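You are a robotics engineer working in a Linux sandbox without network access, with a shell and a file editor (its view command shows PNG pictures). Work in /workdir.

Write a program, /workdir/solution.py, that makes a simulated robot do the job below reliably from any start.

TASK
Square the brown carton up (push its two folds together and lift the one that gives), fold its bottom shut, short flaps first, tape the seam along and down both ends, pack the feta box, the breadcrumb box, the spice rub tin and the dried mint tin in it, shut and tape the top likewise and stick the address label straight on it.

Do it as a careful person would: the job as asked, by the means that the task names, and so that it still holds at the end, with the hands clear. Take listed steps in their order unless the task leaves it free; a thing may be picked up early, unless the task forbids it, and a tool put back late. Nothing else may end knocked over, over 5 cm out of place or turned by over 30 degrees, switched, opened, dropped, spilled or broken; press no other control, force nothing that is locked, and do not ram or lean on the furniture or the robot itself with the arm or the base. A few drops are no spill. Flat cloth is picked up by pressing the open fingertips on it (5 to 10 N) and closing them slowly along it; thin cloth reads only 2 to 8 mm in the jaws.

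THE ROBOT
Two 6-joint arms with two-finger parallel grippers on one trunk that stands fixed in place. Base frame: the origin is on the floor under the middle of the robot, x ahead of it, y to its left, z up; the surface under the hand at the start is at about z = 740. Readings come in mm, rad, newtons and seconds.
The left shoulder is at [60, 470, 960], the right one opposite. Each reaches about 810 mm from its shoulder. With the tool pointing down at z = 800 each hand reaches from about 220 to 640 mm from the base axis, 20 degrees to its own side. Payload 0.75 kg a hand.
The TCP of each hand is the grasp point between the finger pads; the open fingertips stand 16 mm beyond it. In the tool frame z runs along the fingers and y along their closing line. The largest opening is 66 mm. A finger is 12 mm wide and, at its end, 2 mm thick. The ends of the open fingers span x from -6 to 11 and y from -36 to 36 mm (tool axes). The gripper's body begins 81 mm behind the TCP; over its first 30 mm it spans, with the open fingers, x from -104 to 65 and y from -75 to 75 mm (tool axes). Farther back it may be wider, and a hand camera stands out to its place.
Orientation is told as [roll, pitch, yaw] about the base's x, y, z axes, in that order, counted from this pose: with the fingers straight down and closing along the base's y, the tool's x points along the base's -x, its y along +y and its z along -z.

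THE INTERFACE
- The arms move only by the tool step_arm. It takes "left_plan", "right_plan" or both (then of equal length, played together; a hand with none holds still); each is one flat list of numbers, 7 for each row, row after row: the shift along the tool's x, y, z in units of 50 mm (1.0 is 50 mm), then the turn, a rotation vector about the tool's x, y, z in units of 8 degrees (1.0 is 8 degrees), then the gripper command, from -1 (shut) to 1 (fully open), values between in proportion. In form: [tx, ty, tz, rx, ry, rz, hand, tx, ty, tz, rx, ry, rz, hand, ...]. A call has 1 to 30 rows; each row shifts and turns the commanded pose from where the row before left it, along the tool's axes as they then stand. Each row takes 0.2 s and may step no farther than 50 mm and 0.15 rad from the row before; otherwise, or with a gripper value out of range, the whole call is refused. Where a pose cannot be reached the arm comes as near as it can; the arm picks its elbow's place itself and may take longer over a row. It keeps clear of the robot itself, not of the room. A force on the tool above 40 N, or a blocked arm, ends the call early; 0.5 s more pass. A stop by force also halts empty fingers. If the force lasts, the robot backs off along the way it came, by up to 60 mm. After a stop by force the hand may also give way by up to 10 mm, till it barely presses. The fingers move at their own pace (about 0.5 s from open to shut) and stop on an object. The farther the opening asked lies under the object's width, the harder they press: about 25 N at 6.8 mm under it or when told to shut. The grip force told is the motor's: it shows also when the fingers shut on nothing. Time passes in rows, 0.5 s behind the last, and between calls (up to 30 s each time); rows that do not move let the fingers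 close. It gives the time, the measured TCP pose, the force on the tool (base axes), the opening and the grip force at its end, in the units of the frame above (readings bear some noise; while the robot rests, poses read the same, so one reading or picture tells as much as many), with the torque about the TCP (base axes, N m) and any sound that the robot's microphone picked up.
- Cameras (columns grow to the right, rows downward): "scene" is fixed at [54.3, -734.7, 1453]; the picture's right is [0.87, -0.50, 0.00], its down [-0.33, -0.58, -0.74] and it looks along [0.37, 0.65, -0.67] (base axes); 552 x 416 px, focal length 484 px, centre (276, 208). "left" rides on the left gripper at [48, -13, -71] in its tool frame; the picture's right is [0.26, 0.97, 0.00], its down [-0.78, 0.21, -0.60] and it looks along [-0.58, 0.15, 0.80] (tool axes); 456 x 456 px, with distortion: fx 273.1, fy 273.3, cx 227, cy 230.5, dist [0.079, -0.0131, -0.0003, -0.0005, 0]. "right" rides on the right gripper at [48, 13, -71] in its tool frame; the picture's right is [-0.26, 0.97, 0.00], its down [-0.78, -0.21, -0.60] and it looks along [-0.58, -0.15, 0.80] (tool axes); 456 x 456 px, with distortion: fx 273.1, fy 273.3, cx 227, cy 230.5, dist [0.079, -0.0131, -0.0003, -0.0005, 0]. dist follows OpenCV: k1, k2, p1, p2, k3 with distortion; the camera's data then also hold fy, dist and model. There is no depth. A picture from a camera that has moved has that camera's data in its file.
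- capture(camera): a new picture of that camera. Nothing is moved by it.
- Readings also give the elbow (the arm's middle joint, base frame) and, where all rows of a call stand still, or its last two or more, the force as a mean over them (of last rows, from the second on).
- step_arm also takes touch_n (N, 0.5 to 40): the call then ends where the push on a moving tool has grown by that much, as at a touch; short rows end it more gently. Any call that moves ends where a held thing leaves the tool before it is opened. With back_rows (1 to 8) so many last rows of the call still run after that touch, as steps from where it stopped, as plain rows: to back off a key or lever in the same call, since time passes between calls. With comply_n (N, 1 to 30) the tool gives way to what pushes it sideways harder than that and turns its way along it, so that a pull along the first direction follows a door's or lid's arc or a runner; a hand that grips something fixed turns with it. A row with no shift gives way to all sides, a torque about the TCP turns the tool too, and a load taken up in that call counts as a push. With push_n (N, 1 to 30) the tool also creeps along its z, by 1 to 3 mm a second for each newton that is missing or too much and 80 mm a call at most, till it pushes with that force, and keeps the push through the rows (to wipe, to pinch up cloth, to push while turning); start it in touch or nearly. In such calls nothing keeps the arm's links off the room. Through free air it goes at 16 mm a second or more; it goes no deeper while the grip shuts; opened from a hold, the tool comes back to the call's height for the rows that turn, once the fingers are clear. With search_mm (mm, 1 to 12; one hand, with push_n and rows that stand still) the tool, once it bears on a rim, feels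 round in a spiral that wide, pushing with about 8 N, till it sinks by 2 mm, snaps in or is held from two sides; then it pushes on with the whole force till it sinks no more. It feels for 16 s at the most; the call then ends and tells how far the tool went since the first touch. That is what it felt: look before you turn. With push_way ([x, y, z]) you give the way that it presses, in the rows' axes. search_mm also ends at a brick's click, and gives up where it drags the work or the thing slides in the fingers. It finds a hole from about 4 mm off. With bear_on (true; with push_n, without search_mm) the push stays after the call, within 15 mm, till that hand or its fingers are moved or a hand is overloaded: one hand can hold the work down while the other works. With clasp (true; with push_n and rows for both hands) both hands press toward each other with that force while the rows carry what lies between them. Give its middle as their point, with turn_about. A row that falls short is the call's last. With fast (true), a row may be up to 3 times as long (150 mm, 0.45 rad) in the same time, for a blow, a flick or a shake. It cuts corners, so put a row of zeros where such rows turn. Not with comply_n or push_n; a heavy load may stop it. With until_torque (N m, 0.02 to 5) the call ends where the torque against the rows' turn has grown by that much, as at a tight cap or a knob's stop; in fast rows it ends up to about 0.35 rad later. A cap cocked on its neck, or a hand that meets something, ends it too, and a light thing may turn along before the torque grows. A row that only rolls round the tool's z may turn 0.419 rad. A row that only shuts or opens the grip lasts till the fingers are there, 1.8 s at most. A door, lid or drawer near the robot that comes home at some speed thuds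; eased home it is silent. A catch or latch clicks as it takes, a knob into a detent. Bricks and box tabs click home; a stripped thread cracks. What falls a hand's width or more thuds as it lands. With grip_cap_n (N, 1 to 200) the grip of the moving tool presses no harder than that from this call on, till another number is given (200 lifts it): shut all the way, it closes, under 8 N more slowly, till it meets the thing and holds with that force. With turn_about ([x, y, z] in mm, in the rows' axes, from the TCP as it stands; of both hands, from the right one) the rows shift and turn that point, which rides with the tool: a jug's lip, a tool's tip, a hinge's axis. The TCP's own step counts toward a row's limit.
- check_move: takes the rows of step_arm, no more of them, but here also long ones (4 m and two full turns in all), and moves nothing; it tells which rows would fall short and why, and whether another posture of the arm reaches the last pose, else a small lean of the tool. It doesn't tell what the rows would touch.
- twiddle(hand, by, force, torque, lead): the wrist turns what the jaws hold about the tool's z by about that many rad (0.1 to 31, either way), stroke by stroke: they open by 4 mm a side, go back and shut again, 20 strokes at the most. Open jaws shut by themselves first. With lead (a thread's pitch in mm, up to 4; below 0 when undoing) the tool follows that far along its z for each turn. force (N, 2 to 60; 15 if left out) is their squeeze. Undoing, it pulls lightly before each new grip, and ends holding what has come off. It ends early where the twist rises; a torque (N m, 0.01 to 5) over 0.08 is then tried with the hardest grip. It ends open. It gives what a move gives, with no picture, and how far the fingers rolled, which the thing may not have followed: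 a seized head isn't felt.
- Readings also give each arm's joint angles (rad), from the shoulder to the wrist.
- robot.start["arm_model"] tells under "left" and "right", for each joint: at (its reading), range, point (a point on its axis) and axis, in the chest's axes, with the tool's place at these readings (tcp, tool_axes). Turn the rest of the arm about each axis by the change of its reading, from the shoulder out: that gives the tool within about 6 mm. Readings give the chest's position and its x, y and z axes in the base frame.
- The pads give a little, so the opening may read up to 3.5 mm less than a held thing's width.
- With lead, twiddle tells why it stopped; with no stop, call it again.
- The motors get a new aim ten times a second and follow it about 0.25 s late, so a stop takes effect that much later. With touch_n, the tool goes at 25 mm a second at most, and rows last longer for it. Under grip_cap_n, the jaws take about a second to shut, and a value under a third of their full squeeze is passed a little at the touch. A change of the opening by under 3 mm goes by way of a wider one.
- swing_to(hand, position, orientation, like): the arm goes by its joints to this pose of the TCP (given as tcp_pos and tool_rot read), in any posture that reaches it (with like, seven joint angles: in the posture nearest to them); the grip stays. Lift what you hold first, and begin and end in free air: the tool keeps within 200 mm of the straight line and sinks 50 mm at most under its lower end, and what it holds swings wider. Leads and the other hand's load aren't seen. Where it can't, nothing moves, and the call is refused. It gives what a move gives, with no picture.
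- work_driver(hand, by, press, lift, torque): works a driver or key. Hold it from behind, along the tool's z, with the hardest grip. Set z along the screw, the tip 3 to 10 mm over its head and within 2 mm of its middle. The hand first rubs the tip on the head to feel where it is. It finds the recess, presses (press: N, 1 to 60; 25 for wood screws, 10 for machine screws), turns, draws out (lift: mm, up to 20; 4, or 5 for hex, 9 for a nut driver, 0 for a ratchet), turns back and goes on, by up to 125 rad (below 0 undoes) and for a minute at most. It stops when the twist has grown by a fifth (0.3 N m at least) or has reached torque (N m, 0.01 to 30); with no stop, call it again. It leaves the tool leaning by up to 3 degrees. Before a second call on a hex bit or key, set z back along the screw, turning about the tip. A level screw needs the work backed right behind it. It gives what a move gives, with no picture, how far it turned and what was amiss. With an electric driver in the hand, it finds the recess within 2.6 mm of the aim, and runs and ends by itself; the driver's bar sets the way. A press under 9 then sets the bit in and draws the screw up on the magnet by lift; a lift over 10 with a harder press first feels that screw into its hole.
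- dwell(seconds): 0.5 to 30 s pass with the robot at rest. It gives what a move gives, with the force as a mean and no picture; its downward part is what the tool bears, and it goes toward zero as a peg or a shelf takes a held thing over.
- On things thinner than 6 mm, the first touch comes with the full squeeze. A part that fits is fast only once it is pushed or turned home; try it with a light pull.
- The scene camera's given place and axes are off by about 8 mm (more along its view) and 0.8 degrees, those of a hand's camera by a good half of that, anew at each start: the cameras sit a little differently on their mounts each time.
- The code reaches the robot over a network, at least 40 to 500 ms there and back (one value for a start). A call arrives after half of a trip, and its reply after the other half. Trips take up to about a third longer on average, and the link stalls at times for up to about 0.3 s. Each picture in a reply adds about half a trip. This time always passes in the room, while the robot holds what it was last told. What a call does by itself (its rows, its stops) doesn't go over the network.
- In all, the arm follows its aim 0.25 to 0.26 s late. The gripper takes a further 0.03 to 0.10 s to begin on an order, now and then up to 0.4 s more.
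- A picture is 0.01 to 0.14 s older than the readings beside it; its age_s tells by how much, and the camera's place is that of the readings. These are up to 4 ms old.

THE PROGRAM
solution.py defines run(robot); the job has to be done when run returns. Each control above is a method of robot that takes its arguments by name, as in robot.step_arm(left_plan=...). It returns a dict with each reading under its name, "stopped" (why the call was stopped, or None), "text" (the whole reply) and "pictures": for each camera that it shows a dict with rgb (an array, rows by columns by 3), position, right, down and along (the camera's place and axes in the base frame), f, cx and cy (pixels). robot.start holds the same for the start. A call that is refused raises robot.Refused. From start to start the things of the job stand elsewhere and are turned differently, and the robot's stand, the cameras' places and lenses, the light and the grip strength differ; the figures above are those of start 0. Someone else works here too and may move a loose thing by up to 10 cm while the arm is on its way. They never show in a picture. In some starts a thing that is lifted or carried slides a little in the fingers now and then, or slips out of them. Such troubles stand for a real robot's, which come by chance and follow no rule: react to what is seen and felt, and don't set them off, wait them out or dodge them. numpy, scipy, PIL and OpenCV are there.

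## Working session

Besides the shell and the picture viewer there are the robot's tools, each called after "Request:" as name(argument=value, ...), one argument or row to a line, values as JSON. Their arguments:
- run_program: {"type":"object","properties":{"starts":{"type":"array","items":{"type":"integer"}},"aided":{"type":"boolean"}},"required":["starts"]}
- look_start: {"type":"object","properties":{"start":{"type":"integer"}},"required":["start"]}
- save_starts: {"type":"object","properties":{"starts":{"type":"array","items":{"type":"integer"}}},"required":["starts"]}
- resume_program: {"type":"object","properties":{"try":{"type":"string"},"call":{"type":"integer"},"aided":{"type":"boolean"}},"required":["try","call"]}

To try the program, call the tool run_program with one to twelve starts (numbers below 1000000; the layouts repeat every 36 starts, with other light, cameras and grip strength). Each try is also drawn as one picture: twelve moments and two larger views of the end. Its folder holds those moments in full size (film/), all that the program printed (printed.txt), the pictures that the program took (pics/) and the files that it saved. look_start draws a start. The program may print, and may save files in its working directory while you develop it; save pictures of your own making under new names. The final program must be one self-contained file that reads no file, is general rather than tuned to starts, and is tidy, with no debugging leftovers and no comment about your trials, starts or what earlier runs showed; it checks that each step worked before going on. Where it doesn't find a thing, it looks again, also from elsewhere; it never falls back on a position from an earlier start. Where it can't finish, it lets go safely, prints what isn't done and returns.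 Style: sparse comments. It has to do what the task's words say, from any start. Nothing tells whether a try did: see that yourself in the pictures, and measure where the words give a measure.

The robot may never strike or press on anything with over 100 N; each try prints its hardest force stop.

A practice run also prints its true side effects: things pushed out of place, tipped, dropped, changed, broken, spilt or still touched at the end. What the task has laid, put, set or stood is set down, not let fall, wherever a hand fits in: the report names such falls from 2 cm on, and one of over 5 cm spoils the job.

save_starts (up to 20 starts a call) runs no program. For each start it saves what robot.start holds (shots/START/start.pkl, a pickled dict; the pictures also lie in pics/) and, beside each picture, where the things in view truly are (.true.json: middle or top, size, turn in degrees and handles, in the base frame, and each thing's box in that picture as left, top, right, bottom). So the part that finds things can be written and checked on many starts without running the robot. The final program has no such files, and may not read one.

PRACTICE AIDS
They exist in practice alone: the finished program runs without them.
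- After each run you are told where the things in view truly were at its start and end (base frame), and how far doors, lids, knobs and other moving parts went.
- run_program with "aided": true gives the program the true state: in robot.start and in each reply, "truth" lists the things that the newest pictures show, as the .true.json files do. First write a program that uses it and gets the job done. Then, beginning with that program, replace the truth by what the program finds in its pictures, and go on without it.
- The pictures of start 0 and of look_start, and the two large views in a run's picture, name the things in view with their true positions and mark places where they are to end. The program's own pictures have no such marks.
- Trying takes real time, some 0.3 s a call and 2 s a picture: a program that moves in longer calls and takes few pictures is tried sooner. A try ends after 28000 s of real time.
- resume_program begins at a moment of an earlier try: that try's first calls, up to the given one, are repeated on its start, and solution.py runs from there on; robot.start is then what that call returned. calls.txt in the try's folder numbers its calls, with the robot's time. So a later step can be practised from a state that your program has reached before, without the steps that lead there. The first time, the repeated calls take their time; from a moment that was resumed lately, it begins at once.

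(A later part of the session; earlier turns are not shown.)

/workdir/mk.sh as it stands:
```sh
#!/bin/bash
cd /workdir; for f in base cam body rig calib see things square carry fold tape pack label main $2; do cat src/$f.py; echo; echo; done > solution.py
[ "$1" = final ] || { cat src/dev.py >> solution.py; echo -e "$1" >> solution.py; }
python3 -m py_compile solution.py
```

```bash
cd /workdir; cp -r src src_ctx11; cat src/main.py src/dev.py
```

```text
class Job:
    def __init__(self, rig):
        self.rig, self.sleeve, self.box, self.goods, self.gun, self.label = rig, None, None, [], None, None

    def look_round(self):
        self.sleeve, self.goods, self.gun, self.label = survey(self.rig)

    def square(self):
        bring_gun(self.rig, self.gun, ASIDE)
        square_up(self.rig, self.sleeve)

    def stand(self):
        self.box = stand_up(self.rig, self.sleeve)

    def fold(self):
        fold_flaps(self.rig, self.box)

    def tape(self):
        tape_seam(self.rig, self.box, self.gun)

    def turn(self):
        self.box = turn_over(self.rig, self.box)
        open_wide(self.rig, self.box)

    def fill(self):
        pack_all(self.rig, self.box, self.goods)

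    def address(self):
        stick_label(self.rig, self.box, self.label)

    def steps(self):
        return [('finding the things', self.look_round), ('squaring the carton up', self.square), ('standing it bottom up', self.stand),
                ('folding the bottom', self.fold), ('taping the bottom', self.tape), ('turning the carton over', self.turn),
                ('packing the goods', self.fill), ('folding the top', self.fold), ('taping the top', self.tape),
                ('sticking the label on', self.address)]

    def clear_hands(self):
        rig = self.rig
        for arm in rig.arms.values():
            thing = arm.load and arm.load.thing
            with contextlib.suppress(Failed):
                if isinstance(thing, Gun):
                    lay_gun_down(rig, thing, thing.home)
                elif isinstance(thing, Item):
                    set_down(rig, arm, thing, thing.foot, thing.turn, thing.grip)
        back_off(rig)
        for arm in rig.arms.values():
            with contextlib.suppress(Failed):
                rig.travel(arm, PARKED)


def run(robot):
    job = Job(Rig(robot))
    steps = job.steps()
    try:
        while steps:
            steps[0][1]()
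            steps.pop(0)
    except Failed as reason:
        print(f'Stopped because {reason}. Not done: {", ".join(name for name, _ in steps)}.')
    job.clear_hands()
import pickle, time, os, sys, traceback
np.set_printoptions(suppress=True, linewidth=170, precision=2)
def note(*a):
    with open('notes.txt', 'a') as f: print(*a, file=f)
_print = print
def print(*a, file=None):
    if file: return _print(*a, file=file)
    _print(*a); note(*a)
def dump(o):
    if isinstance(o, Box): return ('BOX', o.centre, o.axes, o.half*2)
    if isinstance(o, Thing): return ('THING', type(o).__name__, {k: x for k, x in o.__dict__.items()})
    if isinstance(o, list): return [dump(x) for x in o]
    if isinstance(o, dict): return {k: dump(x) for k, x in o.items()}
    return o
def undump(o):
    if isinstance(o, tuple) and o and isinstance(o[0], str) and o[0] == 'BOX': return Box(*o[1:])
    if isinstance(o, tuple) and o and isinstance(o[0], str) and o[0] == 'THING':
        C = globals()[o[1]]; t = C.__new__(C); t.__dict__.update(o[2]); return t
    if isinstance(o, list): return [undump(x) for x in o]
    if isinstance(o, dict): return {k: undump(x) for k, x in o.items()}
    return o
class DevRig(Rig):
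    checks = False
    def __init__(s, robot):
        Rig.__init__(s, robot); s.n = 0; s.log = []; s.views = []; s.truth = {}; s.note(robot.start)
    def note(s, o):
        for t in o.get('truth') or []: s.truth[t['name']] = t
    def call(s, name, **kw):
        s.n += 1
        err = None
        try: o = Rig.call(s, name, **kw)
        except Stopped as e: o, err = s.reply, e
        s.note(o)
        f = sys._getframe(1); st = []
        while f and len(st) < 7: st.append(f.f_code.co_name); f = f.f_back
        who = [x for x in st if x not in ('play', 'go', 'both', 'settle', 'look', 'travel', 'fingers', 'swing_to', '<listcomp>', '<genexpr>', 'point_camera', 'lookouts', 'wrapper')][:1]
        s.log.append((s.n, name, kw, {k: v for k, v in o.items() if k != 'pictures'}, {h: dict(a.__dict__, load=a.load and tuple(a.load[1:])) for h, a in s.arms.items()}, who))
        if err: print(s.n, 'STOP', who)
        if o.get('heard') and set(str(o['heard']).replace(',', ' ').split()) - {'rip'}: print(s.n, 'SOUND', who, o['heard'])
        if err: raise err
        return o
    def look(s, arm):
        v = Rig.look(s, arm); s.keep(v, arm.hand); return v
    def keep(s, v, cam):
        v.n = s.n; s.views.append(dict(n=s.n, cam=cam, who=s.log[-1][5], view={k: x for k, x in v.__dict__.items() if k != 'arm'}, truth=s.log[-1][3].get('truth'), arms={h: dict(a.__dict__, load=a.load and tuple(a.load[1:])) for h, a in s.arms.items()}))
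    def scene(s):
        v = View(s.call('capture', camera='scene')['pictures']['scene']); s.keep(v, 'scene'); return v
    def mark(s, job, k):
        pickle.dump(dict(n=s.n, step=k, truth=s.truth, world=dump(s.world), job=dump({a: b for a, b in job.__dict__.items() if a != 'rig'}), **{h: a.__dict__ for h, a in s.arms.items()}), open(f'ck_{k}.pkl', 'wb'))
    def restore(s, job, path):
        st = pickle.load(open(path, 'rb')); s.n = st['n']; s.truth = {**st['truth'], **s.truth}; s.world = undump(st['world']); job.__dict__.update(undump(st['job']))
        for h in SIDE: s.arms[h].__dict__.update(st[h])
        return st['step']
    def save(s):
        pickle.dump(dict(log=s.log, views=s.views), open('log.pkl', 'wb'))
def true_pose(rig, thing):
    T = rig.truth; t = T.get({'carton': 'brown carton', 'tape gun': 'red tape gun'}.get(thing.name, thing.name))
    if isinstance(thing, Carton):
        T = {t['name'][13:]: t for t in rig.log[-1][3].get('truth') or [] if 'brown carton' in t['name']}
        for (a, b), w in itertools.product((('left', 'right'), ('front', 'back')), ('bottom', 'top')):
            if f'{a} {w} flap' in T and f'{b} {w} flap' in T:
                p, q = A(T[f'{a} {w} flap']['pivot']), A(T[f'{b} {w} flap']['pivot']); return A([*(p+q)[:2]/2, bearing(q-p)-(a == 'front')*90])
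        return None
    if not t: return None
    if isinstance(thing, Sleeve): return A([*(A(t['centre'])+79*heading(t['yaw']))[:2], t['yaw']])
    return A([*t['centre'][:2], t['yaw']+90*(t['size'][0] < t['size'][1])])
def spy(rig):
    def back(rig, old=back_off):
        note(rig.n, 'back_off'); rig.scene(); old(rig)
    globals()['back_off'] = back
    for C in (Sleeve, Carton, Item, Gun, Label):
        def wrapper(self, views, reach, find=C.find):
            r = find(self, views, reach); self.score = r[1]; return r
        C.find = wrapper
    def sight(self, views, reach, old=Thing.sight):
        ok = old(self, views, reach); t = true_pose(rig, self); e = None if t is None else self.pose-t
        extra = [self.angle] if isinstance(self, Sleeve) else [self.short, self.long] if isinstance(self, Carton) else []
        if isinstance(self, (Sleeve, Carton)): extra += [round(x['now']) for n, x in sorted(rig.truth.items()) if 'now' in x and (getattr(self, 'side', 'right wall')) in n]
        note(rig.n, 'see' if ok else 'MISS', self.name, len(views), f'{self.score:.2f}', self.pose.round(), f'mv={self.moved:.0f}', '' if e is None else f'err={e[0]:.0f},{e[1]:.0f},{wrap(e[2], self.period) * bool(self.half):.1f}', *extra)
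        return ok
    Thing.sight = sight
def run(robot):
    rig = DevRig(robot); job = Job(rig); spy(rig); first = 0; t0 = time.time()
    if globals().get('RESUME'): first = rig.restore(job, RESUME)
    try:
        for k, (name, step) in enumerate(job.steps()):
            if first <= k < globals().get('LAST', 99):
                globals().get('STEP', {}).get(k, lambda job: step())(job); rig.scene(); rig.mark(job, k+1); print(f"D{k}@{rig.n}/{rig.reply['time_s']:.0f}s"); rig.save()
    except Failed as e: print(rig.n, 'FAILED', e, [f.name for f in traceback.extract_tb(e.__traceback__)][2:])
    except Exception: traceback.print_exc(file=sys.stdout, limit=-4); rig.save(); return
    try:
        if not globals().get('STAY'): job.clear_hands()
    finally: rig.save()
```

```bash
cd /workdir; ./mk.sh 'LAST=10'; wc solution.py
```

```text
  2289  14299 106595 solution.py
```

Request:
run_program(
  starts=[25,11,16,2,18,26],
  aided=true,
)

```text
start 25: the program ran to its end; ended at 760 s after 353 calls; force stops 0; side effects: none; picture: runs/065_start25/film.png
truly, at the start (base frame, mm): brown carton middle [460.0, -163.0, 742.0], turned -90.0 degrees; feta box middle [443.0, 239.0, 766.0], turned -92.0 degrees; brown carton inside top [415.0, -163.0, 823.0], turned -90.0 degrees; breadcrumb box middle [347.0, 243.0, 768.0], turned -92.0 degrees; spice rub tin middle [439.0, 129.0, 767.0], turned 178.0 degrees; dried mint tin middle [343.0, 133.0, 769.0], turned 178.0 degrees; address label middle [581.0, 60.0, 815.0], turned -90.0 degrees; goods board middle [393.0, 193.0, 744.0], turned 178.0 degrees; brown carton left bottom flap middle [372.0, -128.0, 748.0], turned to 0.0 degrees (shut 90.0, open 0.0); brown carton front bottom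 flap middle [368.0, -163.0, 742.0], turned to 0.0 degrees (shut 90.0, open 0.0); brown carton left wall middle [459.0, -128.0, 748.0], turned to 2.0 degrees (shut 90.0, open 0.0); label feeder middle [607.0, 60.0, 777.0], turned -90.0 degrees; brown carton back bottom flap middle [369.0, -323.0, 751.0], turned to 0.0 degrees (shut 90.0, open 0.0); brown carton right bottom flap middle [373.0, -358.0, 745.0], turned to -0.0 degrees (shut 90.0, open 0.0); brown carton back wall middle [460.0, -323.0, 751.0], turned to 178.0 degrees (shut 90.0, open 0.0); brown carton left top flap middle [547.0, -127.0, 748.0], turned to 0.0 degrees (shut 90.0, open 0.0)
truly, at the end (base frame, mm): brown carton middle [452.0, -167.0, 792.0], turned -52.0 degrees; feta box middle [361.0, -239.0, 762.0], turned -142.0 degrees; brown carton inside top [387.0, -217.0, 748.0], turned -52.0 degrees; breadcrumb box middle [347.0, 243.0, 768.0], turned -92.0 degrees; spice rub tin middle [439.0, 129.0, 767.0], turned 178.0 degrees; dried mint tin middle [343.0, 133.0, 769.0], turned 178.0 degrees; address label middle [581.0, 60.0, 815.0], turned -90.0 degrees; brown carton right top flap middle [460.0, -311.0, 880.0], turned to -0.0 degrees (shut 90.0, open 0.0); brown carton back top flap middle [299.0, -290.0, 868.0], turned to -52.0 degrees (shut 90.0, open 0.0); brown carton right wall middle [460.0, -311.0, 792.0], turned to 88.7 degrees (shut 90.0, open 0.0); brown carton back wall middle [325.0, -270.0, 792.0], turned to 91.3 degrees (shut 90.0, open 0.0); brown carton left top flap middle [317.0, -126.0, 880.0], turned to -0.0 degrees (shut 90.0, open 0.0); brown carton front top flap middle [478.0, -147.0, 866.0], turned to -54.9 degrees (shut 90.0, open 0.0); brown carton right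 bottom flap middle [434.0, -279.0, 746.0], turned to 89.9 degrees (shut 90.0, open 0.0); brown carton back bottom flap middle [357.0, -245.0, 742.0], turned to 90.1 degrees (shut 90.0, open 0.0); goods board middle [393.0, 193.0, 744.0], turned 178.0 degrees
truly, parts that move: brown carton left bottom flap turns from 90 (shut) to 0 (open) degrees: 0 at the start, 0 to 144.1 on the way, 89.9 at the end; brown carton front bottom flap turns from 90 (shut) to 0 (open) degrees: 0 at the start, 0 to 90.3 on the way, 90.2 at the end; brown carton left wall turns from 90 (shut) to 0 (open) degrees: 2 at the start, 2 to 135 on the way, 88.7 at the end; brown carton back bottom flap turns from 90 (shut) to 0 (open) degrees: 0 at the start, 0 to 90.3 on the way, 90.1 at the end; brown carton right bottom flap turns from 90 (shut) to 0 (open) degrees: -0 at the start, -0 to 143.7 on the way, 89.9 at the end; brown carton back wall turns from 90 (shut) to 0 (open) degrees: 178 at the start, 45 to 178 on the way, 91.3 at the end; brown carton left top flap turns from 90 (shut) to 0 (open) degrees: 0 at the start, 0 to 0 on the way, -0 at the end; brown carton right wall turns from 90 (shut) to 0 (open) degrees: 2 at the start, 2 to 135 on the way, 88.7 at the end
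D0@33/59s
D1@83/192s
D2@100/234s
D3@151/358s
182 SOUND ['draw_tape'] snap
D4@204/499s
D5@237/579s
Trouble: the feta box is not in sight
Trouble: the feta box is out of reach
Trouble: the feta box is out of reach
Trouble: the feta box is out of reach
Trouble: the feta box is out of reach
Trouble: the feta box is out of reach
Trouble: the feta box is out of reach
Trouble: the feta box is out of reach
350 FAILED the feta box is not in the carton ['fill', 'pack_all', 'pack']

start 11: the program ran to its end; ended at 1102 s after 533 calls; force stops 0; side effects: none; picture: runs/065_start11/film.png
truly, at the start (base frame, mm): feta box middle [335.0, 109.0, 766.0], turned -3.0 degrees; brown carton inside top [381.0, -257.0, 823.0], turned -4.0 degrees; breadcrumb box middle [330.0, 14.0, 768.0], turned -3.0 degrees; spice rub tin middle [445.0, 103.0, 767.0], turned -93.0 degrees; dried mint tin middle [439.0, 7.0, 769.0], turned -93.0 degrees; address label middle [576.0, 25.0, 815.0], turned -92.0 degrees; brown carton front bottom flap middle [378.0, -304.0, 742.0], turned to 0.0 degrees (shut 90.0, open 0.0); brown carton left bottom flap middle [343.0, -297.0, 748.0], turned to 0.0 degrees (shut 90.0, open 0.0); brown carton back bottom flap middle [537.0, -314.0, 751.0], turned to 0.0 degrees (shut 90.0, open 0.0); brown carton left wall middle [349.0, -210.0, 748.0], turned to 2.0 degrees (shut 90.0, open 0.0); brown carton back wall middle [543.0, -223.0, 751.0], turned to 178.0 degrees (shut 90.0, open 0.0); brown carton front top flap middle [390.0, -121.0, 742.0], turned to 0.0 degrees (shut 90.0, open 0.0); brown carton left top flap middle [354.0, -123.0, 748.0], turned to 0.0 degrees (shut 90.0, open 0.0); brown carton back top flap middle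 [549.0, -132.0, 751.0], turned to 0.0 degrees (shut 90.0, open 0.0); goods board middle [380.0, 59.0, 744.0], turned -93.0 degrees; carton leaflet middle [758.0, -290.0, 873.0], turned -95.0 degrees
truly, at the end (base frame, mm): brown carton middle [443.0, -167.0, 792.0], turned -51.0 degrees; feta box middle [361.0, -235.0, 801.0], turned 38.0 degrees; breadcrumb box middle [355.0, -243.0, 763.0], turned 40.0 degrees; spice rub tin middle [420.0, -189.0, 762.0], turned -55.0 degrees; dried mint tin middle [419.0, -188.0, 802.0], turned 66.0 degrees; address label middle [576.0, 25.0, 815.0], turned -92.0 degrees; brown carton back top flap middle [295.0, -293.0, 869.0], turned to -49.5 degrees (shut 90.0, open 0.0); brown carton right top flap middle [429.0, -280.0, 841.0], turned to 87.5 degrees (shut 90.0, open 0.0); brown carton back wall middle [319.0, -273.0, 792.0], turned to 91.3 degrees (shut 90.0, open 0.0); brown carton right wall middle [455.0, -311.0, 792.0], turned to 88.7 degrees (shut 90.0, open 0.0); brown carton left top flap middle [333.0, -161.0, 841.0], turned to 87.5 degrees (shut 90.0, open 0.0); brown carton front top flap middle [469.0, -146.0, 867.0], turned to -54.8 degrees (shut 90.0, open 0.0); brown carton right bottom flap middle [429.0, -280.0, 745.0], turned to 89.7 degrees (shut 90.0, open 0.0); brown carton left wall middle [307.0, -130.0, 792.0], turned to 88.7 degrees (shut 90.0, open 0.0); brown carton front bottom flap middle [412.0, -193.0, 742.0], turned to 90.0 degrees (shut 90.0, open 0.0); brown carton left bottom flap middle [333.0, -161.0, 745.0], turned to 89.7 degrees (shut 90.0, open 0.0)
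truly, parts that move: brown carton front bottom flap turns from 90 (shut) to 0 (open) degrees: 0 at the start, 0 to 90.3 on the way, 90 at the end; brown carton left bottom flap turns from 90 (shut) to 0 (open) degrees: 0 at the start, 0 to 143.8 on the way, 89.7 at the end; brown carton back bottom flap turns from 90 (shut) to 0 (open) degrees: 0 at the start, -2.8 to 90.3 on the way, 90 at the end; brown carton left wall turns from 90 (shut) to 0 (open) degrees: 2 at the start, 2 to 135.1 on the way, 88.7 at the end; brown carton back wall turns from 90 (shut) to 0 (open) degrees: 178 at the start, 45 to 178 on the way, 91.3 at the end; brown carton front top flap turns from 90 (shut) to 0 (open) degrees: 0 at the start, -95.2 to 1.1 on the way, -54.8 at the end; brown carton left top flap turns from 90 (shut) to 0 (open) degrees: 0 at the start, 0 to 144 on the way, 87.5 at the end; brown carton back top flap turns from 90 (shut) to 0 (open) degrees: 0 at the start, -86.7 to 0.9 on the way, -49.5 at the end
D0@33/50s
Trouble: the carton did not show from close by
D1@113/249s
D2@130/286s
D3@177/394s
209 SOUND ['draw_tape'] snap
D4@231/523s
D5@263/595s
D6@406/810s
530 FAILED the top flaps do not fold ['fold', 'fold_flaps']

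start 16: the program ran to its end; ended at 327 s after 106 calls; force stops 1, the hardest at 40 N; side effects: kit carton is still touched; picture: runs/065_start16/film.png
truly, at the start (base frame, mm): brown carton middle [423.0, -169.0, 742.0], turned -96.0 degrees; feta box middle [308.0, 27.0, 766.0], turned 92.0 degrees; brown carton inside top [379.0, -164.0, 823.0], turned -96.0 degrees; breadcrumb box middle [403.0, 30.0, 768.0], turned 92.0 degrees; spice rub tin middle [304.0, 136.0, 767.0], turned 2.0 degrees; dried mint tin middle [400.0, 139.0, 769.0], turned 2.0 degrees; address label middle [573.0, 103.0, 815.0], turned -110.0 degrees; goods board middle [354.0, 76.0, 744.0], turned 2.0 degrees; brown carton left bottom flap middle [340.0, -125.0, 748.0], turned to 0.0 degrees (shut 90.0, open 0.0); brown carton front bottom flap middle [332.0, -159.0, 742.0], turned to 0.0 degrees (shut 90.0, open 0.0); brown carton left wall middle [427.0, -135.0, 748.0], turned to 2.0 degrees (shut 90.0, open 0.0); brown carton back bottom flap middle [315.0, -318.0, 751.0], turned to 0.0 degrees (shut 90.0, open 0.0); brown carton back wall middle [405.0, -328.0, 751.0], turned to 178.0 degrees (shut 90.0, open 0.0); brown carton right bottom flap middle [314.0, -353.0, 745.0], turned to -0.0 degrees (shut 90.0, open 0.0); brown carton left top flap middle [514.0, -144.0, 748.0], turned to 0.0 degrees (shut 90.0, open 0.0); brown carton front top flap middle [514.0, -180.0, 742.0], turned to 0.0 degrees (shut 90.0, open 0.0)
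truly, at the end (base frame, mm): brown carton middle [245.0, -259.0, 811.0], turned -108.0 degrees; feta box middle [308.0, 27.0, 766.0], turned 92.0 degrees; breadcrumb box middle [403.0, 30.0, 768.0], turned 92.0 degrees; spice rub tin middle [304.0, 136.0, 767.0], turned 2.0 degrees; dried mint tin middle [400.0, 139.0, 769.0], turned 2.0 degrees; brown carton back wall middle [276.0, -380.0, 914.0], turned to 131.7 degrees (shut 90.0, open 0.0); brown carton back bottom flap middle [203.0, -356.0, 964.0], turned to -0.5 degrees (shut 90.0, open 0.0); brown carton back top flap middle [349.0, -404.0, 865.0], turned to 0.0 degrees (shut 90.0, open 0.0); brown carton right wall middle [224.0, -430.0, 862.0], turned to 48.3 degrees (shut 90.0, open 0.0); brown carton right bottom flap middle [154.0, -407.0, 909.0], turned to -0.0 degrees (shut 90.0, open 0.0); brown carton right top flap middle [293.0, -453.0, 814.0], turned to 0.0 degrees (shut 90.0, open 0.0); brown carton left wall middle [298.0, -209.0, 864.0], turned to 48.3 degrees (shut 90.0, open 0.0); brown carton left bottom flap middle [228.0, -187.0, 911.0], turned to 1.2 degrees (shut 90.0, open 0.0); brown carton left top flap middle [367.0, -232.0, 816.0], turned to 0.0 degrees (shut 90.0, open 0.0); brown carton front bottom flap middle [173.0, -235.0, 861.0], turned to 0.2 degrees (shut 90.0, open 0.0)
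truly, parts that move: brown carton left bottom flap turns from 90 (shut) to 0 (open) degrees: 0 at the start, 0 to 1.3 on the way, 1.2 at the end; brown carton front bottom flap turns from 90 (shut) to 0 (open) degrees: 0 at the start, 0 to 0.2 on the way, 0.2 at the end; brown carton left wall turns from 90 (shut) to 0 (open) degrees: 2 at the start, 2 to 53.1 on the way, 48.3 at the end; brown carton back bottom flap turns from 90 (shut) to 0 (open) degrees: 0 at the start, -0.5 to 0.4 on the way, -0.5 at the end; brown carton back wall turns from 90 (shut) to 0 (open) degrees: 178 at the start, 126.9 to 178 on the way, 131.7 at the end; brown carton right bottom flap turns from 90 (shut) to 0 (open) degrees: -0 at the start, -0 to -0 on the way, -0 at the end; brown carton left top flap turns from 90 (shut) to 0 (open) degrees: 0 at the start, 0 to 0 on the way, 0 at the end; brown carton front top flap turns from 90 (shut) to 0 (open) degrees: 0 at the start, 0 to 1.9 on the way, 1.9 at the end
D0@33/57s
83 STOP ['open_sleeve']
Trouble: stopped in row 5 (left hand): the force on the tool passed its limit at 40 N (the readings are from after the stop); the commanded pose is now the measured one
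103 FAILED the carton is not in sight ['square', 'square_up', 'inspect']

start 2: the program ran to its end; ended at 1105 s after 520 calls; force stops 0; side effects: none; picture: runs/065_start2/film.png
truly, at the start (base frame, mm): brown carton middle [451.0, -223.0, 742.0], turned -92.0 degrees; feta box middle [296.0, 18.0, 766.0], turned 80.0 degrees; brown carton inside top [406.0, -221.0, 823.0], turned -92.0 degrees; breadcrumb box middle [390.0, 2.0, 768.0], turned 80.0 degrees; spice rub tin middle [314.0, 126.0, 767.0], turned -10.0 degrees; dried mint tin middle [409.0, 110.0, 769.0], turned -10.0 degrees; address label middle [581.0, -40.0, 815.0], turned -90.0 degrees; brown carton left bottom flap middle [365.0, -184.0, 748.0], turned to 0.0 degrees (shut 90.0, open 0.0); brown carton front bottom flap middle [359.0, -219.0, 742.0], turned to 0.0 degrees (shut 90.0, open 0.0); brown carton back bottom flap middle [354.0, -379.0, 751.0], turned to 0.0 degrees (shut 90.0, open 0.0); brown carton left wall middle [452.0, -187.0, 748.0], turned to 2.0 degrees (shut 90.0, open 0.0); brown carton back wall middle [445.0, -382.0, 751.0], turned to 178.0 degrees (shut 90.0, open 0.0); goods board middle [351.0, 57.0, 744.0], turned -10.0 degrees; brown carton left top flap middle [539.0, -191.0, 748.0], turned to 0.0 degrees (shut 90.0, open 0.0); brown carton front top flap middle [542.0, -226.0, 742.0], turned to 0.0 degrees (shut 90.0, open 0.0); brown carton back top flap middle [536.0, -386.0, 751.0], turned to 0.0 degrees (shut 90.0, open 0.0)
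truly, at the end (base frame, mm): brown carton middle [430.0, -149.0, 792.0], turned -49.0 degrees; address label middle [394.0, -180.0, 845.0], turned -141.0 degrees; brown carton right top flap middle [419.0, -262.0, 839.0], turned to 90.0 degrees (shut 90.0, open 0.0); brown carton back top flap middle [340.0, -232.0, 843.0], turned to 90.0 degrees (shut 90.0, open 0.0); brown carton right wall middle [446.0, -292.0, 792.0], turned to 88.7 degrees (shut 90.0, open 0.0); brown carton front top flap middle [400.0, -176.0, 843.0], turned to 90.3 degrees (shut 90.0, open 0.0); brown carton back wall middle [309.0, -259.0, 792.0], turned to 91.3 degrees (shut 90.0, open 0.0); brown carton left top flap middle [320.0, -146.0, 839.0], turned to 90.0 degrees (shut 90.0, open 0.0); brown carton left wall middle [293.0, -115.0, 792.0], turned to 88.7 degrees (shut 90.0, open 0.0); red tape gun middle [441.0, -672.0, 769.0], turned -1.0 degrees
truly, parts that move: brown carton left bottom flap turns from 90 (shut) to 0 (open) degrees: 0 at the start, 0 to 144 on the way, 89.7 at the end; brown carton front bottom flap turns from 90 (shut) to 0 (open) degrees: 0 at the start, 0 to 90.3 on the way, 90 at the end; brown carton back bottom flap turns from 90 (shut) to 0 (open) degrees: 0 at the start, -1.5 to 90.4 on the way, 90 at the end; brown carton left wall turns from 90 (shut) to 0 (open) degrees: 2 at the start, 2 to 135 on the way, 88.7 at the end; brown carton back wall turns from 90 (shut) to 0 (open) degrees: 178 at the start, 45 to 178 on the way, 91.3 at the end; brown carton left top flap turns from 90 (shut) to 0 (open) degrees: 0 at the start, 0 to 144.1 on the way, 90 at the end; brown carton front top flap turns from 90 (shut) to 0 (open) degrees: 0 at the start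, -98.7 to 90.3 on the way, 90.3 at the end; brown carton back top flap turns from 90 (shut) to 0 (open) degrees: 0 at the start, -87.6 to 90.3 on the way, 90 at the end
D0@33/54s
D1@89/208s
D2@107/248s
D3@150/356s
185 SOUND ['draw_tape'] snap
D4@208/496s
D5@240/569s
D6@371/765s
D7@419/875s
455 SOUND ['draw_tape'] snap, rip
456 SOUND ['draw_tape'] snap
D8@479/1013s
D9@517/1097s

start 18: the program ran to its end; ended at 1081 s after 551 calls; force stops 3, the hardest at 44 N; side effects: kit label is still touched; picture: runs/065_start18/film.png
truly, at the start (base frame, mm): feta box middle [418.0, 178.0, 766.0], turned -88.0 degrees; brown carton inside top [361.0, -294.0, 823.0], turned -92.0 degrees; breadcrumb box middle [322.0, 174.0, 768.0], turned -88.0 degrees; spice rub tin middle [423.0, 68.0, 767.0], turned -178.0 degrees; dried mint tin middle [327.0, 64.0, 769.0], turned -178.0 degrees; address label middle [565.0, -17.0, 815.0], turned -67.0 degrees; goods board middle [372.0, 128.0, 744.0], turned -178.0 degrees; label feeder middle [589.0, -7.0, 777.0], turned -67.0 degrees; brown carton left wall middle [406.0, -261.0, 748.0], turned to 2.0 degrees (shut 90.0, open 0.0); brown carton back wall middle [400.0, -455.0, 751.0], turned to 178.0 degrees (shut 90.0, open 0.0); brown carton left top flap middle [494.0, -263.0, 748.0], turned to 0.0 degrees (shut 90.0, open 0.0); brown carton front top flap middle [496.0, -298.0, 742.0], turned to 0.0 degrees (shut 90.0, open 0.0); brown carton back top flap middle [492.0, -458.0, 751.0], turned to 0.0 degrees (shut 90.0, open 0.0); brown carton left bottom flap middle [319.0, -258.0, 748.0], turned to 0.0 degrees (shut 90.0, open 0.0); brown carton front bottom flap middle [314.0, -293.0, 742.0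], turned to 0.0 degrees (shut 90.0, open 0.0); brown carton back bottom flap middle [309.0, -453.0, 751.0], turned to 0.0 degrees (shut 90.0, open 0.0)
truly, at the end (base frame, mm): brown carton middle [452.0, -176.0, 792.0], turned -53.0 degrees; address label middle [383.0, 387.0, 1044.0], turned 179.0 degrees; brown carton right top flap middle [433.0, -287.0, 839.0], turned to 90.0 degrees (shut 90.0, open 0.0); brown carton back top flap middle [355.0, -252.0, 843.0], turned to 90.1 degrees (shut 90.0, open 0.0); brown carton front top flap middle [420.0, -201.0, 843.0], turned to 90.3 degrees (shut 90.0, open 0.0); brown carton right wall middle [457.0, -320.0, 792.0], turned to 89.2 degrees (shut 90.0, open 0.0); brown carton back wall middle [323.0, -276.0, 792.0], turned to 90.8 degrees (shut 90.0, open 0.0); brown carton left top flap middle [342.0, -165.0, 839.0], turned to 90.0 degrees (shut 90.0, open 0.0); brown carton left wall middle [317.0, -133.0, 792.0], turned to 89.2 degrees (shut 90.0, open 0.0); red tape gun middle [416.0, -638.0, 769.0], turned -4.0 degrees; brown carton left bottom flap middle [342.0, -165.0, 745.0], turned to 89.7 degrees (shut 90.0, open 0.0); goods board middle [372.0, 128.0, 744.0], turned -178.0 degrees
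truly, parts that move: brown carton left wall turns from 90 (shut) to 0 (open) degrees: 2 at the start, 2 to 135 on the way, 89.2 at the end; brown carton back wall turns from 90 (shut) to 0 (open) degrees: 178 at the start, 45 to 178 on the way, 90.8 at the end; brown carton left top flap turns from 90 (shut) to 0 (open) degrees: 0 at the start, 0 to 143.9 on the way, 90 at the end; brown carton front top flap turns from 90 (shut) to 0 (open) degrees: 0 at the start, -98.5 to 90.3 on the way, 90.3 at the end; brown carton back top flap turns from 90 (shut) to 0 (open) degrees: 0 at the start, -87.6 to 90.4 on the way, 90.1 at the end; brown carton left bottom flap turns from 90 (shut) to 0 (open) degrees: 0 at the start, 0 to 143.5 on the way, 89.7 at the end; brown carton front bottom flap turns from 90 (shut) to 0 (open) degrees: 0 at the start, 0 to 90.4 on the way, 90 at the end; brown carton back bottom flap turns from 90 (shut) to 0 (open) degrees: 0 at the start, 0 to 90.3 on the way, 90 at the end
D0@35/74s
D1@92/204s
D2@110/241s
D3@158/346s
190 SOUND ['draw_tape'] snap
D4@213/475s
D5@245/545s
D6@387/755s
D7@437/866s
471 SOUND ['draw_tape'] snap, rip
472 SOUND ['draw_tape'] snap
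D8@497/998s
524 STOP ['lay_label']
Trouble: stopped in row 1 (left hand): the force on the tool passed its limit at 44 N (the readings are from after the stop); the commanded pose is now the measured one
535 STOP ['lay_label']
Trouble: stopped in row 1 (left hand): the force on the tool passed its limit at 42 N (the readings are from after the stop); the commanded pose is now the measured one
545 STOP ['lay_label']
Trouble: stopped in row 1 (left hand): the force on the tool passed its limit at 44 N (the readings are from after the stop); the commanded pose is now the measured one
546 FAILED the label is not on the carton ['address', 'stick_label']

start 26: the program ran to its end; ended at 1240 s after 586 calls; force stops 0; side effects: none; picture: runs/065_start26/film.png
truly, at the start (base frame, mm): brown carton middle [408.0, -310.0, 742.0], turned -89.0 degrees; feta box middle [390.0, 73.0, 766.0], turned 176.0 degrees; brown carton inside top [364.0, -310.0, 823.0], turned -89.0 degrees; breadcrumb box middle [396.0, 169.0, 768.0], turned 176.0 degrees; spice rub tin middle [280.0, 80.0, 767.0], turned 86.0 degrees; dried mint tin middle [286.0, 176.0, 769.0], turned 86.0 degrees; address label middle [581.0, -40.0, 815.0], turned -90.0 degrees; brown carton back wall middle [410.0, -469.0, 751.0], turned to 178.0 degrees (shut 90.0, open 0.0); brown carton back top flap middle [501.0, -468.0, 751.0], turned to 0.0 degrees (shut 90.0, open 0.0); brown carton right wall middle [410.0, -505.0, 745.0], turned to 2.0 degrees (shut 90.0, open 0.0); brown carton right top flap middle [498.0, -504.0, 745.0], turned to -0.0 degrees (shut 90.0, open 0.0); brown carton front top flap middle [500.0, -309.0, 742.0], turned to 0.0 degrees (shut 90.0, open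 0.0); brown carton back bottom flap middle [319.0, -470.0, 751.0], turned to 0.0 degrees (shut 90.0, open 0.0); brown carton left wall middle [408.0, -274.0, 748.0], turned to 2.0 degrees (shut 90.0, open 0.0); brown carton left top flap middle [495.0, -273.0, 748.0], turned to 0.0 degrees (shut 90.0, open 0.0); brown carton right bottom flap middle [323.0, -505.0, 745.0], turned to -0.0 degrees (shut 90.0, open 0.0)
truly, at the end (base frame, mm): brown carton middle [446.0, -155.0, 792.0], turned -51.0 degrees; address label middle [412.0, -183.0, 845.0], turned -140.0 degrees; brown carton right top flap middle [431.0, -268.0, 839.0], turned to 90.0 degrees (shut 90.0, open 0.0); brown carton back top flap middle [353.0, -236.0, 843.0], turned to 90.0 degrees (shut 90.0, open 0.0); brown carton right wall middle [457.0, -299.0, 792.0], turned to 88.8 degrees (shut 90.0, open 0.0); brown carton front top flap middle [414.0, -181.0, 843.0], turned to 90.3 degrees (shut 90.0, open 0.0); brown carton back wall middle [321.0, -261.0, 792.0], turned to 91.2 degrees (shut 90.0, open 0.0); brown carton left top flap middle [336.0, -149.0, 839.0], turned to 90.0 degrees (shut 90.0, open 0.0); brown carton left wall middle [309.0, -118.0, 792.0], turned to 88.8 degrees (shut 90.0, open 0.0); goods board middle [345.0, 124.0, 744.0], turned 86.0 degrees; red tape gun middle [448.0, -674.0, 769.0], turned -1.0 degrees
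truly, parts that move: brown carton back wall turns from 90 (shut) to 0 (open) degrees: 178 at the start, 45 to 178 on the way, 91.2 at the end; brown carton back top flap turns from 90 (shut) to 0 (open) degrees: 0 at the start, -90.1 to 90.3 on the way, 90 at the end; brown carton right wall turns from 90 (shut) to 0 (open) degrees: 2 at the start, 2 to 135 on the way, 88.8 at the end; brown carton right top flap turns from 90 (shut) to 0 (open) degrees: -0 at the start, -0 to 144 on the way, 90 at the end; brown carton front top flap turns from 90 (shut) to 0 (open) degrees: 0 at the start, -96.4 to 90.3 on the way, 90.3 at the end; brown carton back bottom flap turns from 90 (shut) to 0 (open) degrees: 0 at the start, 0 to 90.3 on the way, 90 at the end; brown carton left wall turns from 90 (shut) to 0 (open) degrees: 2 at the start, 2 to 135 on the way, 88.8 at the end; brown carton left top flap turns from 90 (shut) to 0 (open) degrees: 0 at the start, 0 to 143.5 on the way, 90 at the end
D0@35/80s
D1@86/211s
D2@104/250s
D3@152/364s
Trouble: the load has left the hand
170 STOP ['withdraw']
217 SOUND ['draw_tape'] snap
D4@239/552s
D5@272/631s
284 STOP ['set_down']
Trouble: stopped in row 3 (left hand): the held thing left the tool; the commanded pose is now the measured one
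D6@439/899s
D7@490/1013s
527 SOUND ['draw_tape'] snap, rip
528 SOUND ['draw_tape'] snap
D8@552/1154s
D9@583/1232s
```

```bash
cd /workdir; cat src/pack.py; awk '$1>=237' runs/065_start25/notes.txt | head -50
```

```text
EDGE = 238.0


def floor_at(rig, point):
    return BOARD if clearance(A([[point[0], point[1], TABLE + 4]]), rig.world['board']) < -3 else TABLE


def pick_up(rig, arm, item, toward, grip):
    rig.travel(arm, rig.choose(arm, {0: item.way(item.foot, toward, grip)}, (item.name, 'table'))[1], 1.0)
    toward -= item.turn
    for height, slack in ((36, 30), (0, 12)):
        confirm(rig, item, arm, slack)
        item.floor = floor_at(rig, item.centre)
        rig.go(arm, item.hold(item.foot, item.turn + toward, grip, height), speed=18 if height else 10)
        if height:
            rig.settle(arm)
    rig.fingers(arm, 0)
    if abs(arm.opening - item.size[1] + 1) > 5:
        rig.fingers(arm, 66)
        raise Failed(f'the {item.name} is not in the hand')
    p, R = arm.target
    arm.take(item, 0.12, 15 * EZ, (item.boxes()[0].edges() - p) @ R)
    del rig.world[item.name]
    rig.go(arm, item.hold(item.foot, item.turn + toward, grip, 70), speed=18)


def set_down(rig, arm, item, foot, toward, grip, approach=(EZ * 70, EZ * 14)):
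    """Lowers the item by the offsets in approach to its place, and lets go."""
    stops = [item.hold(foot + offset, toward, grip) for offset in approach]
    rig.travel(arm, rig.choose(arm, {0: stops}, ('table', 'carton'))[1], speed=30)
    for stop in stops[1:]:
        rig.go(arm, stop, speed=18)
        rig.settle(arm, tolerance=1.6)
    rig.go(arm, item.hold(foot, toward, grip, -1, 4), speed=5)
    if arm.miss[2] > 12:
        rig.go(arm, stops[1], speed=12)
        raise Failed(f'the {item.name} does not go down')
    arm.unload()
    rig.go(arm, item.hold(foot, toward, grip)._replace(grip=1.0), rest=2)
    item.place((foot[0], foot[1], toward))
    item.floor = foot[2]
    rig.world[item.name] = item.boxes()
    rig.go(arm, item.hold(foot, toward, grip, 25), stops[0], speed=15)


def reaches(rig, arm, item, foot, toward, grip, height=90):
    return rig.rate(arm, item.way(foot, toward, grip, height), (item.name, 'table', 'arm'))[0]


def free_spots(rig, item):
    """Places between the arms where the item would stand free and level, with its heading there."""
    spots = []
    for x, y, h in itertools.product((275, 300, 330, 360, 400), range(-120, 91, 15), (60,) if item.round else (45, 90, 0, 135)):
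        foot = A([x, y, floor_at(rig, (x, y))])
        points = Box(foot + EZ * 20, rot(EZ, h), item.size + [12, 12, 0]).edges()
        level = {floor_at(rig, p) for p in points[points[:, 2] < foot[2] + 10]}
        free = clearance(points, rig.obstacles(item.name, 'board'))
        if len(level) == 1 and free > 4 and points[:, 0].min() > EDGE:
            spots.append((abs(y - 10) + x - 4 * min(free, 25), h, foot))
    return [spot[1:] for spot in sorted(spots, key=lambda spot: spot[0])]


def next_move(rig, item, foot, toward):
    """Hand, heading, grip and (for the left hand) the spot at which the right one can take over; or None."""
    left, right = rig.left, rig.right
    options = [(k, 0) for k in (0, 8, 13, 18)] if item.round else [(k, d) for d in (0, 12, 20, 26) for k in (0, 8, 15)]
    rated = [(reaches(rig, right, item, foot, toward, grip, 60), grip) for grip in options]
    grips = [grip for score, grip in sorted(rated, key=lambda pair: -min(pair[0], 11)) if score > max(rated)[0] - 4 or score > 8]
    for grip, h in itertools.product(grips[:4], item.headings()):
        if reaches(rig, right, item, item.foot, h, grip) > 8:
            return right, h, grip, None
    takes = []
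    for k in (0, 15, -15, 30, -30):
        takes += [(k, h) for h in item.headings() if reaches(rig, left, item, item.foot, h, (k, 0)) > 8][:1]
    for h, spot in free_spots(rig, item):
        ends = [h + turn for turn in (range(0, 360, 45) if item.round else (0, 180))]
        if any(reaches(rig, right, item, spot, end, grips[0]) > 10 for end in ends):
            for (k, h), end in itertools.product(takes, ends):
                if reaches(rig, left, item, spot, end, (k, 0), 70) > 9:
                    return left, h, (k, 0), (spot, end)


def place_for(box, item, packed):
    """Foot and heading in the carton: the boxes are stacked at its front, the tins at its back."""
    height = sum(other.size[2] for other in packed if other.round == item.round)
    return box.at(0, 49 if item.round else -32, 4 + height - box.height), box.turn + 90


def put_in(rig, box, item, foot, toward):
    rim, inward = box.at(0, 0, 0)[2] - foot[2], box.n * (-1 if item.round else 1)
    over = [EZ * (rim + 85) + inward * 14, EZ * (rim + 14) + inward * 14, EZ * (rim - 6) + inward * 12, EZ * (rim - 10)]
    set_down(rig, rig.right, item, foot, toward, item.grip, over + [EZ * 12] * int(rim > 30))
    locate(rig, item, [rig.look(rig.right)], 60)
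    return math.dist(item.foot, foot) < 20


def pack(rig, box, item, packed):
    left, right = rig.left, rig.right
    for _ in range(9):
        place = place_for(box, item, packed)
        with recovering(rig):
            if left.load:
                set_down(rig, left, item, item.foot, item.turn, item.grip)
            if not right.load:
                move = next_move(rig, item, *place)
                if not move:
                    raise NoRoom(f'the {item.name} is out of reach')
                arm, toward, item.grip, spot = move
                rig.travel(left if arm is right else right, PARKED)
                pick_up(rig, arm, item, toward, item.grip)
                if spot:
                    set_down(rig, left, item, *spot, item.grip)
                    continue
            if put_in(rig, box, item, *place):
                return
        if not left.load and not right.load:
            item.floor = floor_at(rig, item.centre)
            locate(rig, item, reach=200)
        inspect(rig, box)
    raise Failed(f'the {item.name} is not in the carton')


def pack_all(rig, box, goods):
    """In the given order, unless one has to make room for another."""
    packed = []
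    while len(packed) < len(goods):
        rest = [item for item in goods if item not in packed]
        item = next((item for item in rest if next_move(rig, item, *place_for(box, item, packed))), rest[0])
        pack(rig, box, item, packed)
        packed.append(item)
    for item in goods:
        del rig.world[item.name]
    inspect(rig, box)
D0@33/59s
D1@83/192s
D2@100/234s
D3@151/358s
D4@204/499s
D5@237/579s
240 see feta box 1 0.81 [449. 241.  87.] mv=1 err=6,2,-1.0
245 see feta box 1 0.92 [448. 240.  88.] mv=2 err=5,1,-0.2
256 see feta box 1 0.79 [273.  18.  90.] mv=4 err=4,2,-0.4
260 see feta box 1 0.79 [274.  19.  90.] mv=1 err=5,3,0.4
278 MISS feta box 1 0.28 [ 364. -237.   38.] mv=1 err=3,2,-0.5
280 MISS feta box 2 0.36 [ 364. -237.   38.] mv=1 err=3,2,-0.5
282 MISS feta box 3 0.13 [ 364. -237.   38.] mv=1 err=3,2,-0.5
284 MISS feta box 4 0.22 [ 364. -237.   38.] mv=1 err=3,2,-0.5
286 MISS feta box 5 0.29 [ 364. -237.   38.] mv=1 err=3,2,-0.5
288 MISS feta box 6 0.27 [ 364. -237.   38.] mv=1 err=3,2,-0.5
290 MISS feta box 7 0.25 [ 364. -237.   38.] mv=1 err=3,2,-0.5
292 MISS feta box 8 0.23 [ 364. -237.   38.] mv=1 err=3,2,-0.5
294 MISS feta box 9 0.20 [ 364. -237.   38.] mv=1 err=3,2,-0.5
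Trouble: the feta box is not in sight
294 back_off
297 see feta box 1 0.50 [ 382. -223.   38.] mv=23 err=21,16,-0.1
301 see carton 2 0.37 [ 390. -218.  -52.] mv=0 err=1,1,-0.2 [-3.0, 0.0] [-54.0, -60.0] -52 -55 0 0
Trouble: the feta box is out of reach
301 back_off
304 see feta box 1 0.69 [ 381. -223.   38.] mv=1 err=20,16,-0.5
308 see carton 2 0.37 [ 390. -217.  -52.] mv=0 err=2,1,-0.2 [-3.0, 0.0] [-54.0, -60.0] -52 -55 0 0
Trouble: the feta box is out of reach
308 back_off
311 see feta box 1 0.69 [ 379. -225.   37.] mv=3 err=18,14,-0.9
315 see carton 2 0.38 [ 390. -218.  -53.] mv=0 err=2,1,-0.3 [-3.0, 0.0] [-54.0, -60.0] -52 -55 0 0
Trouble: the feta box is out of reach
315 back_off
318 see feta box 1 0.65 [ 380. -224.   38.] mv=2 err=19,15,-0.5
322 see carton 2 0.37 [ 390. -218.  -53.] mv=0 err=1,1,-0.3 [-3.0, 0.0] [-54.0, -60.0] -52 -55 0 0
Trouble: the feta box is out of reach
322 back_off
325 see feta box 1 0.67 [ 381. -223.   37.] mv=1 err=20,16,-0.9
329 see carton 2 0.36 [ 390. -217.  -53.] mv=0 err=1,1,-0.3 [-3.0, 0.0] [-54.0, -60.0] -52 -55 0 0
Trouble: the feta box is out of reach
329 back_off
332 see feta box 1 0.70 [ 381. -224.   37.] mv=0 err=20,15,-0.9
336 see carton 2 0.37 [ 390. -217.  -52.] mv=0 err=2,1,-0.2 [-3.0, 0.0] [-54.0, -57.0] -52 -55 0 0
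Trouble: the feta box is out of reach
336 back_off
339 see feta box 1 0.70 [ 380. -224.   37.] mv=1 err=19,15,-1.2
343 see carton 2 0.37 [ 390. -218.  -53.] mv=1 err=2,1,-0.3 [-3.0, 0.0] [-54.0, -60.0] -52 -55 0 0
Trouble: the feta box is out of reach
343 back_off
346 see feta box 1 0.66 [ 380. -224.   38.] mv=1 err=19,15,-0.5
```

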